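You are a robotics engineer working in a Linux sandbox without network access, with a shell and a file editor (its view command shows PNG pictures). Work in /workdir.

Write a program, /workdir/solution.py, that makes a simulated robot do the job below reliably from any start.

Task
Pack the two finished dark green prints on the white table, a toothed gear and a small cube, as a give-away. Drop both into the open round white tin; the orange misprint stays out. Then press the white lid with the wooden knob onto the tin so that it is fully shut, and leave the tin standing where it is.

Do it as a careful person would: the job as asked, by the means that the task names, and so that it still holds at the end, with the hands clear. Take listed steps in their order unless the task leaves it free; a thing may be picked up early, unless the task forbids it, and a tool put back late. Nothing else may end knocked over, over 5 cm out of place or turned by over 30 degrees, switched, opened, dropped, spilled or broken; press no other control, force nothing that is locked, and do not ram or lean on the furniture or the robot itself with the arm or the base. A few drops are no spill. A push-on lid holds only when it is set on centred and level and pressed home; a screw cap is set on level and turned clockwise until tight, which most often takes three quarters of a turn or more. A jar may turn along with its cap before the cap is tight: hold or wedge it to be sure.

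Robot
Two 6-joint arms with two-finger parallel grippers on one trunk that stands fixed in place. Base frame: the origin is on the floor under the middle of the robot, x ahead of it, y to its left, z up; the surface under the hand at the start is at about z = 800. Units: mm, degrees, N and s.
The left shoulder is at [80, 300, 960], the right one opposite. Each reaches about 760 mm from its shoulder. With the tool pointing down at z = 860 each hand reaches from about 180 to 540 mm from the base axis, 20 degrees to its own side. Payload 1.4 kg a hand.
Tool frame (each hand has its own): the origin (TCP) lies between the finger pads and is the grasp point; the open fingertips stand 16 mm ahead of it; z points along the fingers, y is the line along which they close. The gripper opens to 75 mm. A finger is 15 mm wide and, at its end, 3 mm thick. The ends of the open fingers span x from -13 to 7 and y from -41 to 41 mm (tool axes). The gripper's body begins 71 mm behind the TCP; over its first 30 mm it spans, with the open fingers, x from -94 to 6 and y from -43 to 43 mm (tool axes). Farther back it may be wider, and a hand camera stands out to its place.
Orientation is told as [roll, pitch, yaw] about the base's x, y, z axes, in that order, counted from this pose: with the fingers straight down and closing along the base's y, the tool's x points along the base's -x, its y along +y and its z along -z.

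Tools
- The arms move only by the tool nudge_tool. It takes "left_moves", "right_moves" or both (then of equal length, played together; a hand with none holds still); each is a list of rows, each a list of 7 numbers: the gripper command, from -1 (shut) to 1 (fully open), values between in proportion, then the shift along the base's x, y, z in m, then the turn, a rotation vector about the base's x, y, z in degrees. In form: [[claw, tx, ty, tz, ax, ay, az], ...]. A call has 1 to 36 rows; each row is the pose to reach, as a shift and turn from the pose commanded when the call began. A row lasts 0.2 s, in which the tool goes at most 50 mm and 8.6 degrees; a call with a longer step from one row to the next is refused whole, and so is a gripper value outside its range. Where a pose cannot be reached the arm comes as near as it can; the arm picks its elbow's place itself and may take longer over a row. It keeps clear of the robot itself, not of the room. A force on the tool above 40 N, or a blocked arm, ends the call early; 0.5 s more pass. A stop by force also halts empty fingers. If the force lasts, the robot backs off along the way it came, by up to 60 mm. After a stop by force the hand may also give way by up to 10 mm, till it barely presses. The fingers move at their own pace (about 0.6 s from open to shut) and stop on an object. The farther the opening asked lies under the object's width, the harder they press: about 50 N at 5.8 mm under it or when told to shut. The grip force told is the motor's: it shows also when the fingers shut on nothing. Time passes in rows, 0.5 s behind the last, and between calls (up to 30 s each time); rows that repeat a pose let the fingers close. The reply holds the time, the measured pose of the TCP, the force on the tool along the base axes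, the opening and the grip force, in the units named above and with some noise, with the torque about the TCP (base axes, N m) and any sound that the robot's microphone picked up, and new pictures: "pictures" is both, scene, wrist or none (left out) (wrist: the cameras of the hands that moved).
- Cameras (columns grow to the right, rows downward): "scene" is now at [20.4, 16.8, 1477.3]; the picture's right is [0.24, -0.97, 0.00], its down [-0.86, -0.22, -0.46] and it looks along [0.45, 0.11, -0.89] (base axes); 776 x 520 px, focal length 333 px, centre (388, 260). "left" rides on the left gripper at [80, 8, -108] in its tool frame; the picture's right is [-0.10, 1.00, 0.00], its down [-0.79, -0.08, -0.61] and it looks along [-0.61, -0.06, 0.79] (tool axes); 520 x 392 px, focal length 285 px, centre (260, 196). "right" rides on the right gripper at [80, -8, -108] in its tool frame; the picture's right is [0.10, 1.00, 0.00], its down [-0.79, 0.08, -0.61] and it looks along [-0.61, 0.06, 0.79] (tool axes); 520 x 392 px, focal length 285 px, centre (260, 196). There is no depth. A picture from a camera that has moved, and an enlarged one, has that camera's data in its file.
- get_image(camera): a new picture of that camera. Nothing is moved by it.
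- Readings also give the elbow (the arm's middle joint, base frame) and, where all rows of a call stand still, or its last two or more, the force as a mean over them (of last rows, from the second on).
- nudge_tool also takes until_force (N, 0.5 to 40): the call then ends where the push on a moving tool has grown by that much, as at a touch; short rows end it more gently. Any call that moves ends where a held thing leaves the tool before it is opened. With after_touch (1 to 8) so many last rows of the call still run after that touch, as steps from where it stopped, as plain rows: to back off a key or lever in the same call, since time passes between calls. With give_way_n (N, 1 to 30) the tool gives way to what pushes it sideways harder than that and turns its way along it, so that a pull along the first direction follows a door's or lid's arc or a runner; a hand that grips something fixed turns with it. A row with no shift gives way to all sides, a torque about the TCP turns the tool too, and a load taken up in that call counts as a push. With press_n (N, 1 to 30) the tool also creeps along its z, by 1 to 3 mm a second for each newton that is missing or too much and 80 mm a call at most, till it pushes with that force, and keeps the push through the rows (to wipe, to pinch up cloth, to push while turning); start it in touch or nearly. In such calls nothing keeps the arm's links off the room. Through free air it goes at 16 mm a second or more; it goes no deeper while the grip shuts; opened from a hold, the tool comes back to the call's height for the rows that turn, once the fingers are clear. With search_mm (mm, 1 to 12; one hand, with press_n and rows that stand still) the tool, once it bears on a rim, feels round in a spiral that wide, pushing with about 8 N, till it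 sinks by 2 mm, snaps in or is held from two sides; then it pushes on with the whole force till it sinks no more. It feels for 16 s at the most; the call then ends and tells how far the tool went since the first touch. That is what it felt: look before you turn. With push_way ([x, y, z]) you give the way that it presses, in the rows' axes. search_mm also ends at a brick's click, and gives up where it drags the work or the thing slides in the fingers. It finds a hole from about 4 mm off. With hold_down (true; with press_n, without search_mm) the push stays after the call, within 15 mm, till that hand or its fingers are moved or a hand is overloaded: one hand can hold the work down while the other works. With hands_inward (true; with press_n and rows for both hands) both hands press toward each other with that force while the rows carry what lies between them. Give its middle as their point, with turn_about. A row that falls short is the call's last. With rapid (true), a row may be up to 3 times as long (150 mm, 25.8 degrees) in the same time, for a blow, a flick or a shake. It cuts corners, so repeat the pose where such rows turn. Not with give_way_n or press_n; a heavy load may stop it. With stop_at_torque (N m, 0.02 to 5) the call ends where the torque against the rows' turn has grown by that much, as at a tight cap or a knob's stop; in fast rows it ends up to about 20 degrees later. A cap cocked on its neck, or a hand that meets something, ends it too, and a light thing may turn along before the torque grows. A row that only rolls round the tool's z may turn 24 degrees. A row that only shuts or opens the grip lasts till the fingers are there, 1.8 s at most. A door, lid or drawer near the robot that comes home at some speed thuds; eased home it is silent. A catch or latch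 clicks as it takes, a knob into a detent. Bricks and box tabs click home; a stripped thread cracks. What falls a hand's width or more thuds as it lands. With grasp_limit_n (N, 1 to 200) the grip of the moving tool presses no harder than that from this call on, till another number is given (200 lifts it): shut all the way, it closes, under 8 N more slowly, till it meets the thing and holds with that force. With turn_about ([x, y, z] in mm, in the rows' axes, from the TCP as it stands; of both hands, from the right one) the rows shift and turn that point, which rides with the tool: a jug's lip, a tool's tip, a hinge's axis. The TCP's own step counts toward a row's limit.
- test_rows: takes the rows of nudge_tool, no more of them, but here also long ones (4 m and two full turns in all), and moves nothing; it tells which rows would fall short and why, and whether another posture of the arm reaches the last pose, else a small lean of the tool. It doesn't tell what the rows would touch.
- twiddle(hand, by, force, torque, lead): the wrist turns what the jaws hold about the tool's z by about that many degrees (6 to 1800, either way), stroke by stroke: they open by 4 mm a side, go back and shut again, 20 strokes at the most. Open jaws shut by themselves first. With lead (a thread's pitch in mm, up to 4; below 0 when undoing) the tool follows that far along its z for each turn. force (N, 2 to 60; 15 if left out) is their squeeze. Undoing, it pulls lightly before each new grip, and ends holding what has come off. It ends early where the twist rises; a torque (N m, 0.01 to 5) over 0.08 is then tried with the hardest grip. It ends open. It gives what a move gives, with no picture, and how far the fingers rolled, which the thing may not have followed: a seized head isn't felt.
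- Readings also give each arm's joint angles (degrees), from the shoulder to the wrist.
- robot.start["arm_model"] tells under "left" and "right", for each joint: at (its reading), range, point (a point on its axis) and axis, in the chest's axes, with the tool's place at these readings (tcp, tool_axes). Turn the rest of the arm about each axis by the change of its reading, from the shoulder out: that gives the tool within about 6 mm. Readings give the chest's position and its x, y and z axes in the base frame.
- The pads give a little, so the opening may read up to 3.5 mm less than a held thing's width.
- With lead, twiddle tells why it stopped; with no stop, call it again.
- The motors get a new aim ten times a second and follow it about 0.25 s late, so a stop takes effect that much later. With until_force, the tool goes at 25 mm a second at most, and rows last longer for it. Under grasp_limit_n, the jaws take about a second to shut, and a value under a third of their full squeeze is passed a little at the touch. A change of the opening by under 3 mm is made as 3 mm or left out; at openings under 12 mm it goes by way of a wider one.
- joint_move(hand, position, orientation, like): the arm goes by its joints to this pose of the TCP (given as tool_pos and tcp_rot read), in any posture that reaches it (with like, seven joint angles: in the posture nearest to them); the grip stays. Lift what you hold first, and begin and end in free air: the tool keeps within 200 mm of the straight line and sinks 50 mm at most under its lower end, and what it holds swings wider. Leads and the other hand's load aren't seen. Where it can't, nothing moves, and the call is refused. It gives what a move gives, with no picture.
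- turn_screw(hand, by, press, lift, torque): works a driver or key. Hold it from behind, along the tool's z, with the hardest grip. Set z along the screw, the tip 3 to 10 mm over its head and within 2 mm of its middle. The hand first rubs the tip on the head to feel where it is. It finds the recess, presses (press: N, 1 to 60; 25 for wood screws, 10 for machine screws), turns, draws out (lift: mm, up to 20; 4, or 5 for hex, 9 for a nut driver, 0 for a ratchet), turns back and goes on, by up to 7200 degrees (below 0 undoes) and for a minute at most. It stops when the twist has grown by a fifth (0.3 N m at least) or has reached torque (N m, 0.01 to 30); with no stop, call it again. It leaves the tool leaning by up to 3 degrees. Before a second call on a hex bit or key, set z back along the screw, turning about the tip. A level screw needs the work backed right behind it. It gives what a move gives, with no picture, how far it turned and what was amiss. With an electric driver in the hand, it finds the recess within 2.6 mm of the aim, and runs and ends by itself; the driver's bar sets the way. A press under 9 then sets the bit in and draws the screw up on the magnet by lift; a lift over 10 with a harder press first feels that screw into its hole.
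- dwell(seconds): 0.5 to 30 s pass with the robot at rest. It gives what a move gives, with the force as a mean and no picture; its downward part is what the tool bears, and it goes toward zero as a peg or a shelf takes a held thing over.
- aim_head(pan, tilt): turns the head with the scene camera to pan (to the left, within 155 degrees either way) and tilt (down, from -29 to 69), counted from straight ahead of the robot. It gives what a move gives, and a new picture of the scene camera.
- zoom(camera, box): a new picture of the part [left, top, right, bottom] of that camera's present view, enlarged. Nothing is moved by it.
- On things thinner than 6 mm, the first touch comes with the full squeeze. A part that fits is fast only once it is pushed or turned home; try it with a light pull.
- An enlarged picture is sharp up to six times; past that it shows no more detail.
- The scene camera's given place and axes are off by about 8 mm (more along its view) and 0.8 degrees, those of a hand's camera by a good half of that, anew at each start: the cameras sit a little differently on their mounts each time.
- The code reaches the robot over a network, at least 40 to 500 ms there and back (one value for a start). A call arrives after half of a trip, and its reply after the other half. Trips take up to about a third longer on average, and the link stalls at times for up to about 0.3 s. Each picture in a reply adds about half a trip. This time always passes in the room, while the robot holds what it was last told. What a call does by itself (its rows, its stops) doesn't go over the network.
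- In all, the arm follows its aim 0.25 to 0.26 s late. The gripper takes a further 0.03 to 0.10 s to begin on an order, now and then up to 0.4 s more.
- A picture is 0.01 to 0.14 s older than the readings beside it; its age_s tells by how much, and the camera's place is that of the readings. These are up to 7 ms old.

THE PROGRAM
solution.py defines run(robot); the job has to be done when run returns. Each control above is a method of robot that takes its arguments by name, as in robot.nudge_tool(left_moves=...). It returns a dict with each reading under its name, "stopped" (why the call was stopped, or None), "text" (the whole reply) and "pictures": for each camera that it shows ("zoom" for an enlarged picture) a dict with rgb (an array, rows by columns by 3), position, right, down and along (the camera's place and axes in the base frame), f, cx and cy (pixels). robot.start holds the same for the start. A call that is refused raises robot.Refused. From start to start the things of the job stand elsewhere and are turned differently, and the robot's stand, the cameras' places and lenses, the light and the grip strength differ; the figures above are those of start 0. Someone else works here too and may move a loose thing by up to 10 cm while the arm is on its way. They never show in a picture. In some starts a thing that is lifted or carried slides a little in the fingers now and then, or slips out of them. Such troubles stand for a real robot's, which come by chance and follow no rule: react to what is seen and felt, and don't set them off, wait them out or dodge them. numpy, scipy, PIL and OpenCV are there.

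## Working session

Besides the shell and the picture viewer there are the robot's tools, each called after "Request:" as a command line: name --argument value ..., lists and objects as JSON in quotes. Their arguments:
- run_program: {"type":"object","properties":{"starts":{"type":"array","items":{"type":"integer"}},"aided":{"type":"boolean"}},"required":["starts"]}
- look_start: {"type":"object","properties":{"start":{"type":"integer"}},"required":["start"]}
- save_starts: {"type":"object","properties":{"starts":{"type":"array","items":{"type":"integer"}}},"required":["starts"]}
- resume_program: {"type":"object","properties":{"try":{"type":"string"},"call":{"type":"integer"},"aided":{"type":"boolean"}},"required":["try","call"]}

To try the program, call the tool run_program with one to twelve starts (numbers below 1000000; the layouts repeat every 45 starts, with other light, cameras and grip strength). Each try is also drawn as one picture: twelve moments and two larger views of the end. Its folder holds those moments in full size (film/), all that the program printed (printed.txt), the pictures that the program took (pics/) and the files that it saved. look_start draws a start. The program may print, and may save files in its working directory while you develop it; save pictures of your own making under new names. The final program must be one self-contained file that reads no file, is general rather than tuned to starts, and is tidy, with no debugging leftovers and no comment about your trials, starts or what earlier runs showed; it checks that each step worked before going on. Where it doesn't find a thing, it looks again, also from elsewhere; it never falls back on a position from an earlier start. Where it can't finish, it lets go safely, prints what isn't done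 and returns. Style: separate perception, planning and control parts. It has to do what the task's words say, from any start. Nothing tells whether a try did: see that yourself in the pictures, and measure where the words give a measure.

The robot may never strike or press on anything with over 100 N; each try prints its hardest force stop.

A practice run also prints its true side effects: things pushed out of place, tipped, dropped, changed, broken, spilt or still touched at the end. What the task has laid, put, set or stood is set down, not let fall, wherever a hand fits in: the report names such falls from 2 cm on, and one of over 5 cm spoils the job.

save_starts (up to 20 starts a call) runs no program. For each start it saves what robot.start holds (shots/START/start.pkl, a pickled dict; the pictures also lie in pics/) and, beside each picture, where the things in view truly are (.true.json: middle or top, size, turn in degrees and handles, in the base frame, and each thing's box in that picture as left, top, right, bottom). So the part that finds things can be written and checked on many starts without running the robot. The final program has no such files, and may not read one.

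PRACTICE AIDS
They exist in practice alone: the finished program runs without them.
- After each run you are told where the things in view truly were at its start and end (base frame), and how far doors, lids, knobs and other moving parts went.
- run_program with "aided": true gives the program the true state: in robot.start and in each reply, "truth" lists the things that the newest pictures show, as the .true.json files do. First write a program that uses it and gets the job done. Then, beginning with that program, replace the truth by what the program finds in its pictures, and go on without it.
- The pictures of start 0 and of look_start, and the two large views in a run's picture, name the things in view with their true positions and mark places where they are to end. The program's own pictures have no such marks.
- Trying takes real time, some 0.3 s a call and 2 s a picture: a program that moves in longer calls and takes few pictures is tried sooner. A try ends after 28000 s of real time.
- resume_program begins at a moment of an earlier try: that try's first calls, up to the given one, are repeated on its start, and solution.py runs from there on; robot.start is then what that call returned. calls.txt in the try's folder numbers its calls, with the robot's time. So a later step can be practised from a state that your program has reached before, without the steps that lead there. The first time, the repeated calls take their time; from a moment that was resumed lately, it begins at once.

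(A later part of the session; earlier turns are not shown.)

View /workdir/pics/end_side2.png

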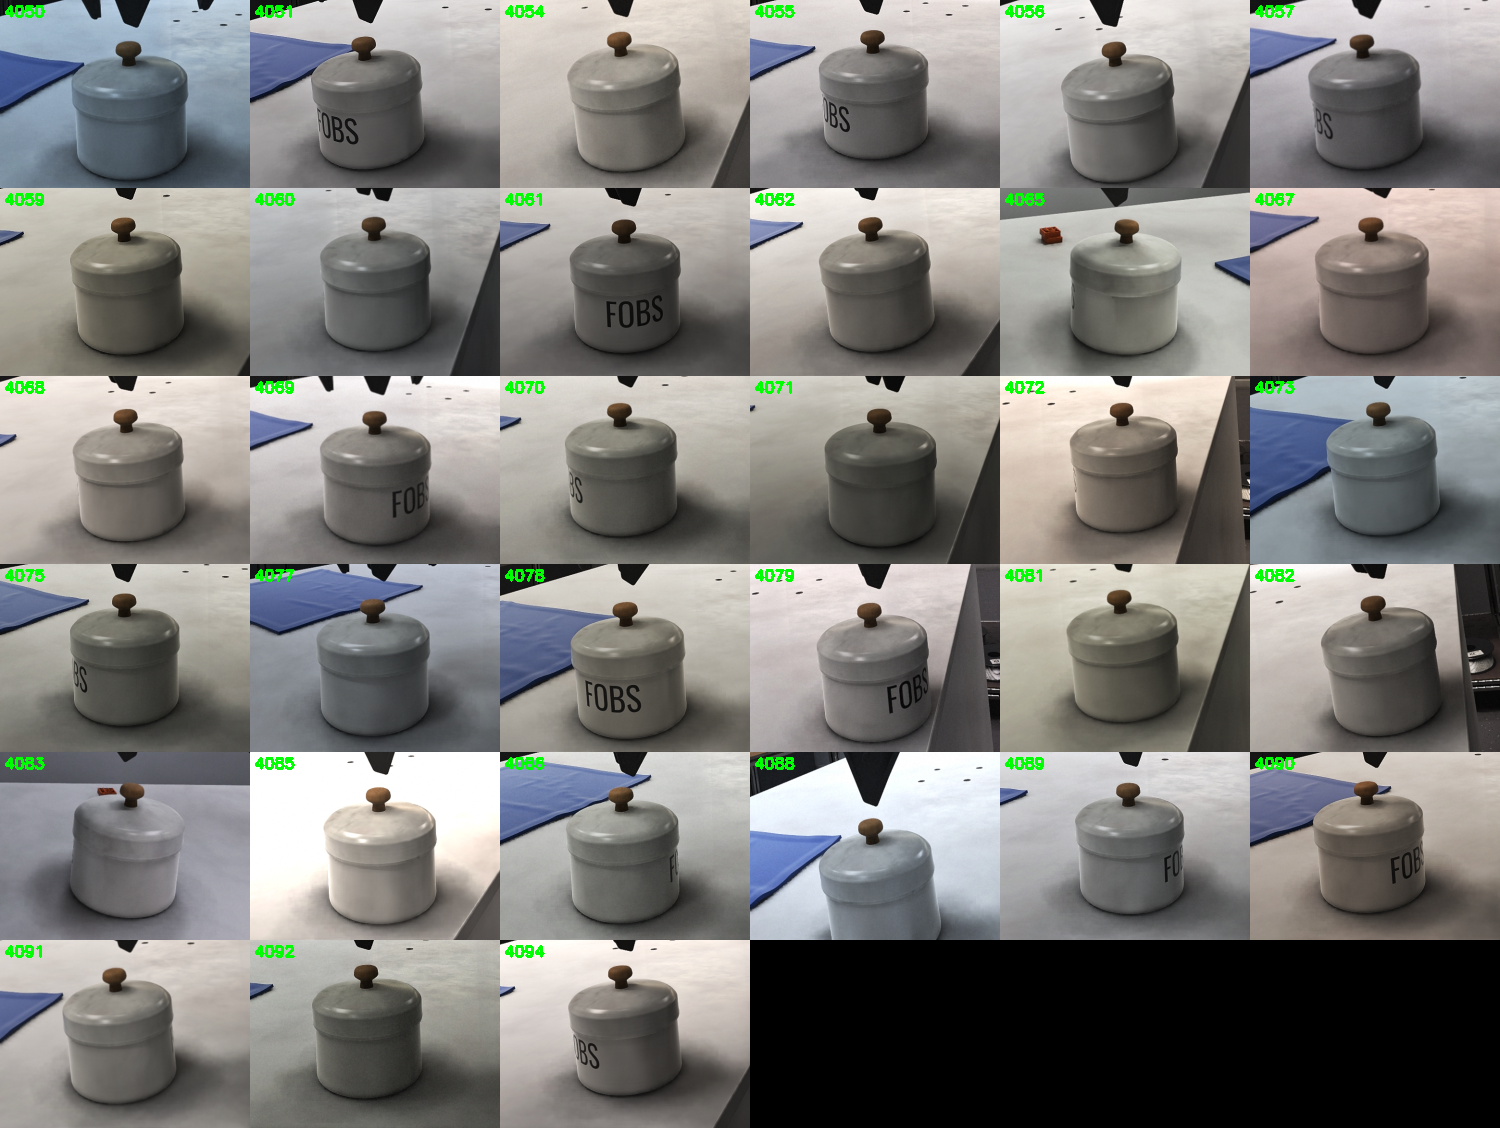

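View /workdir/pics/end_top2.png

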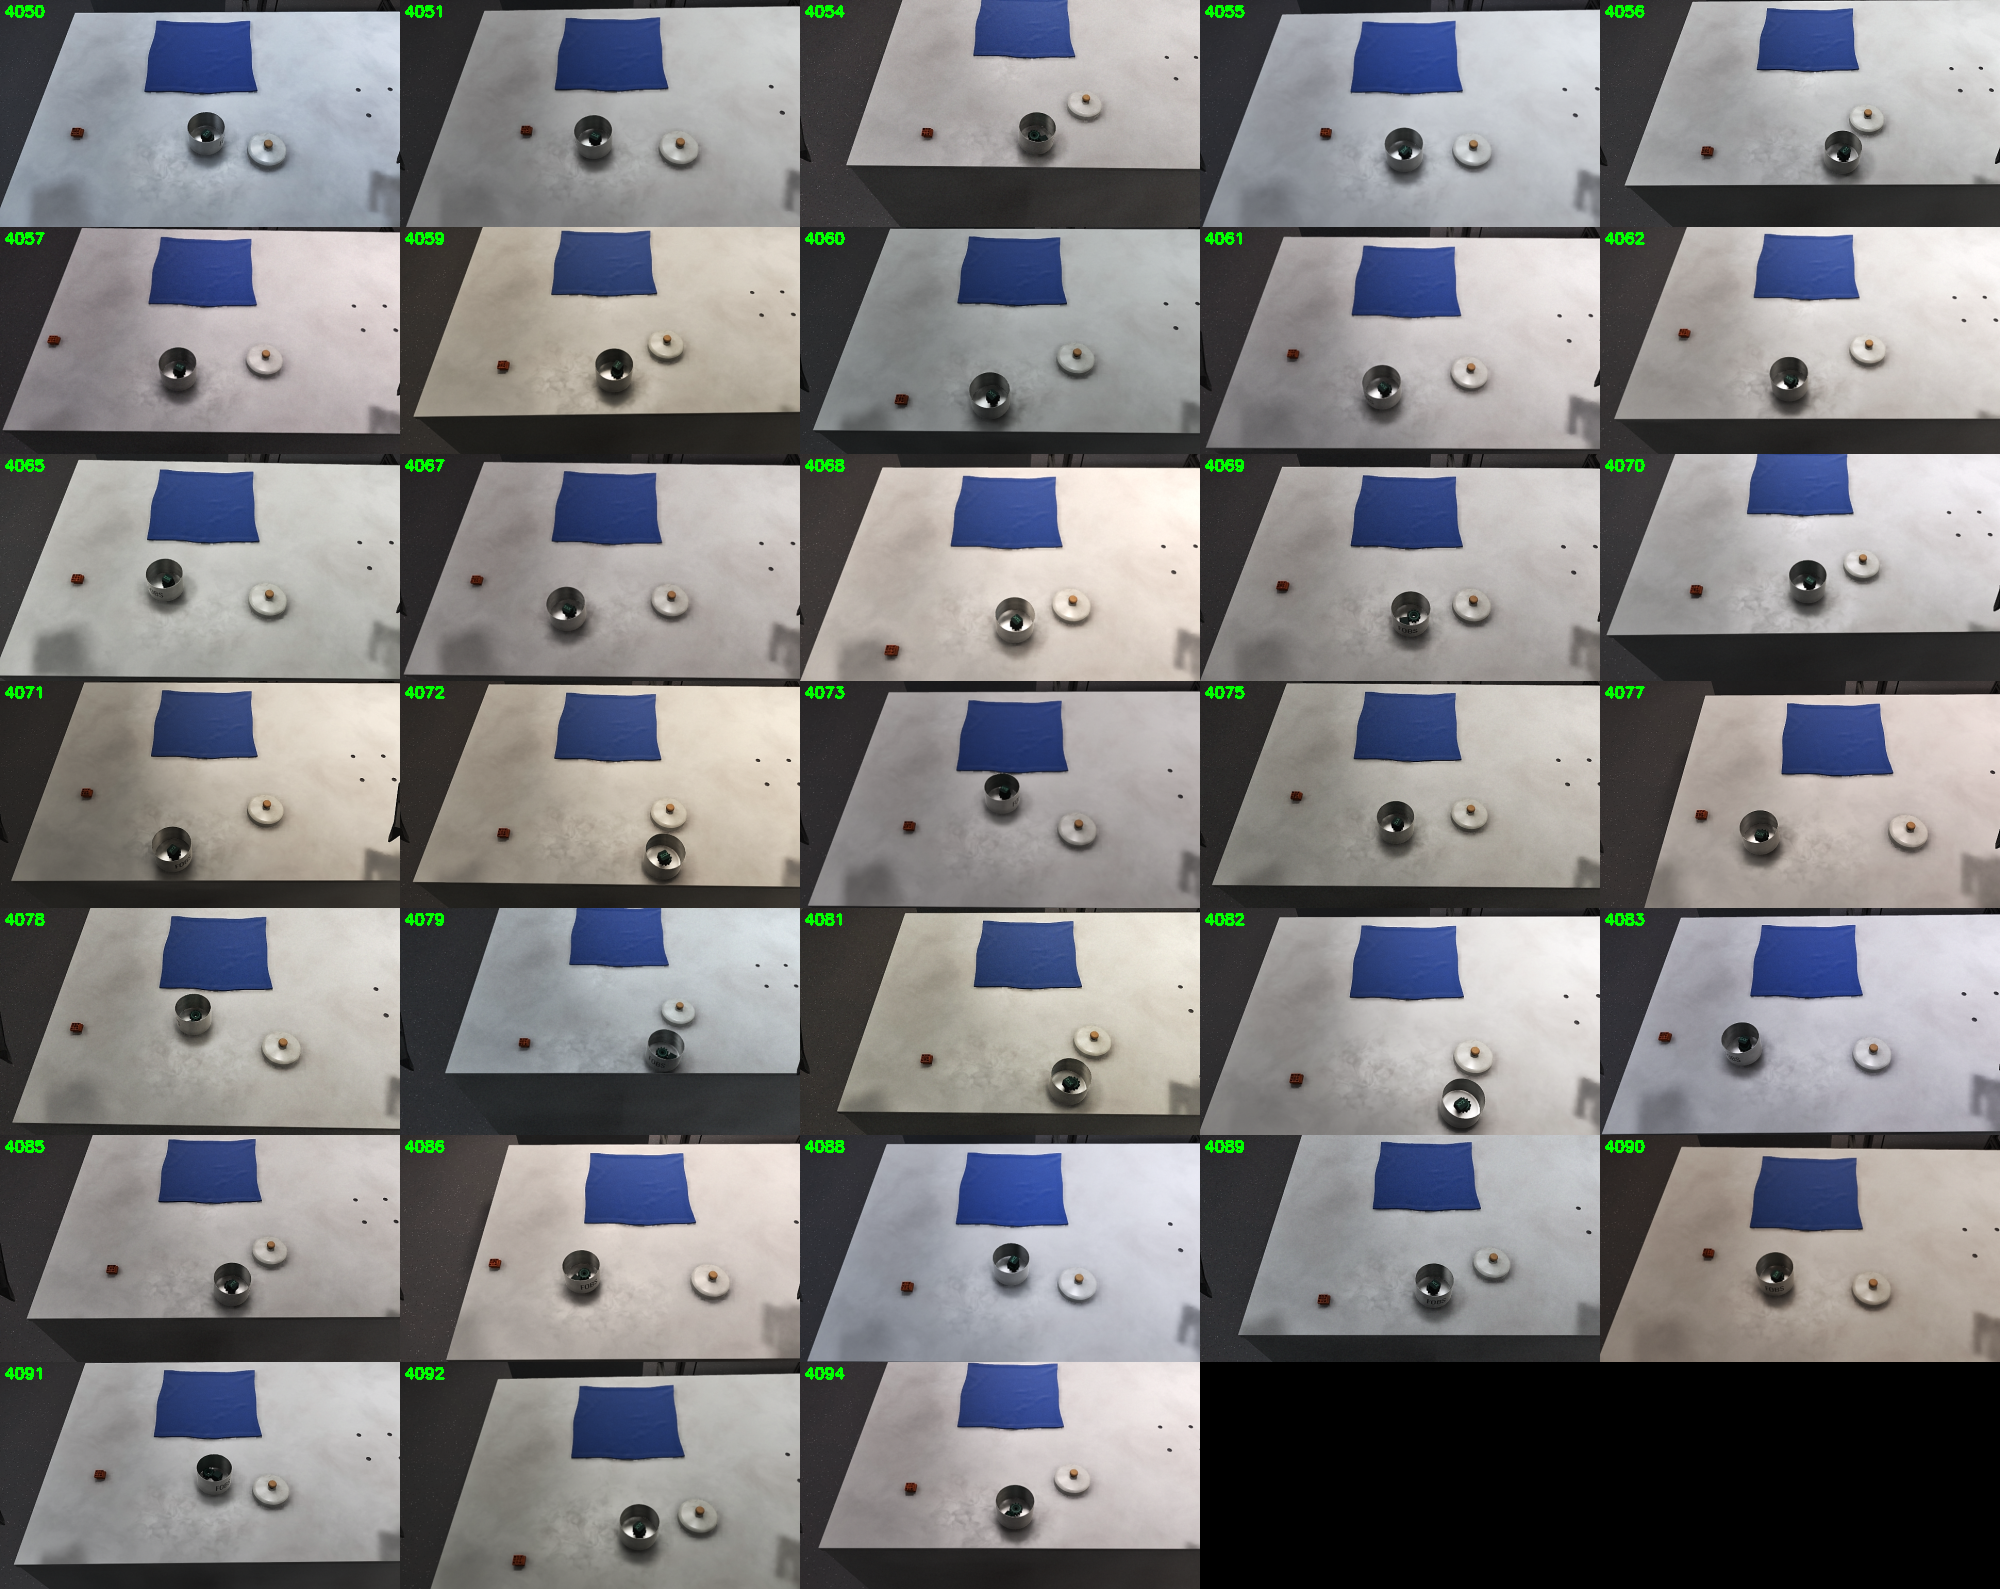

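```bash
cd /workdir && md5sum solution.py && python3 -m py_compile solution.py && wc -l solution.py
```

```text
bbc40088d161365892f384a20fdf4017  solution.py
1666 solution.py
```

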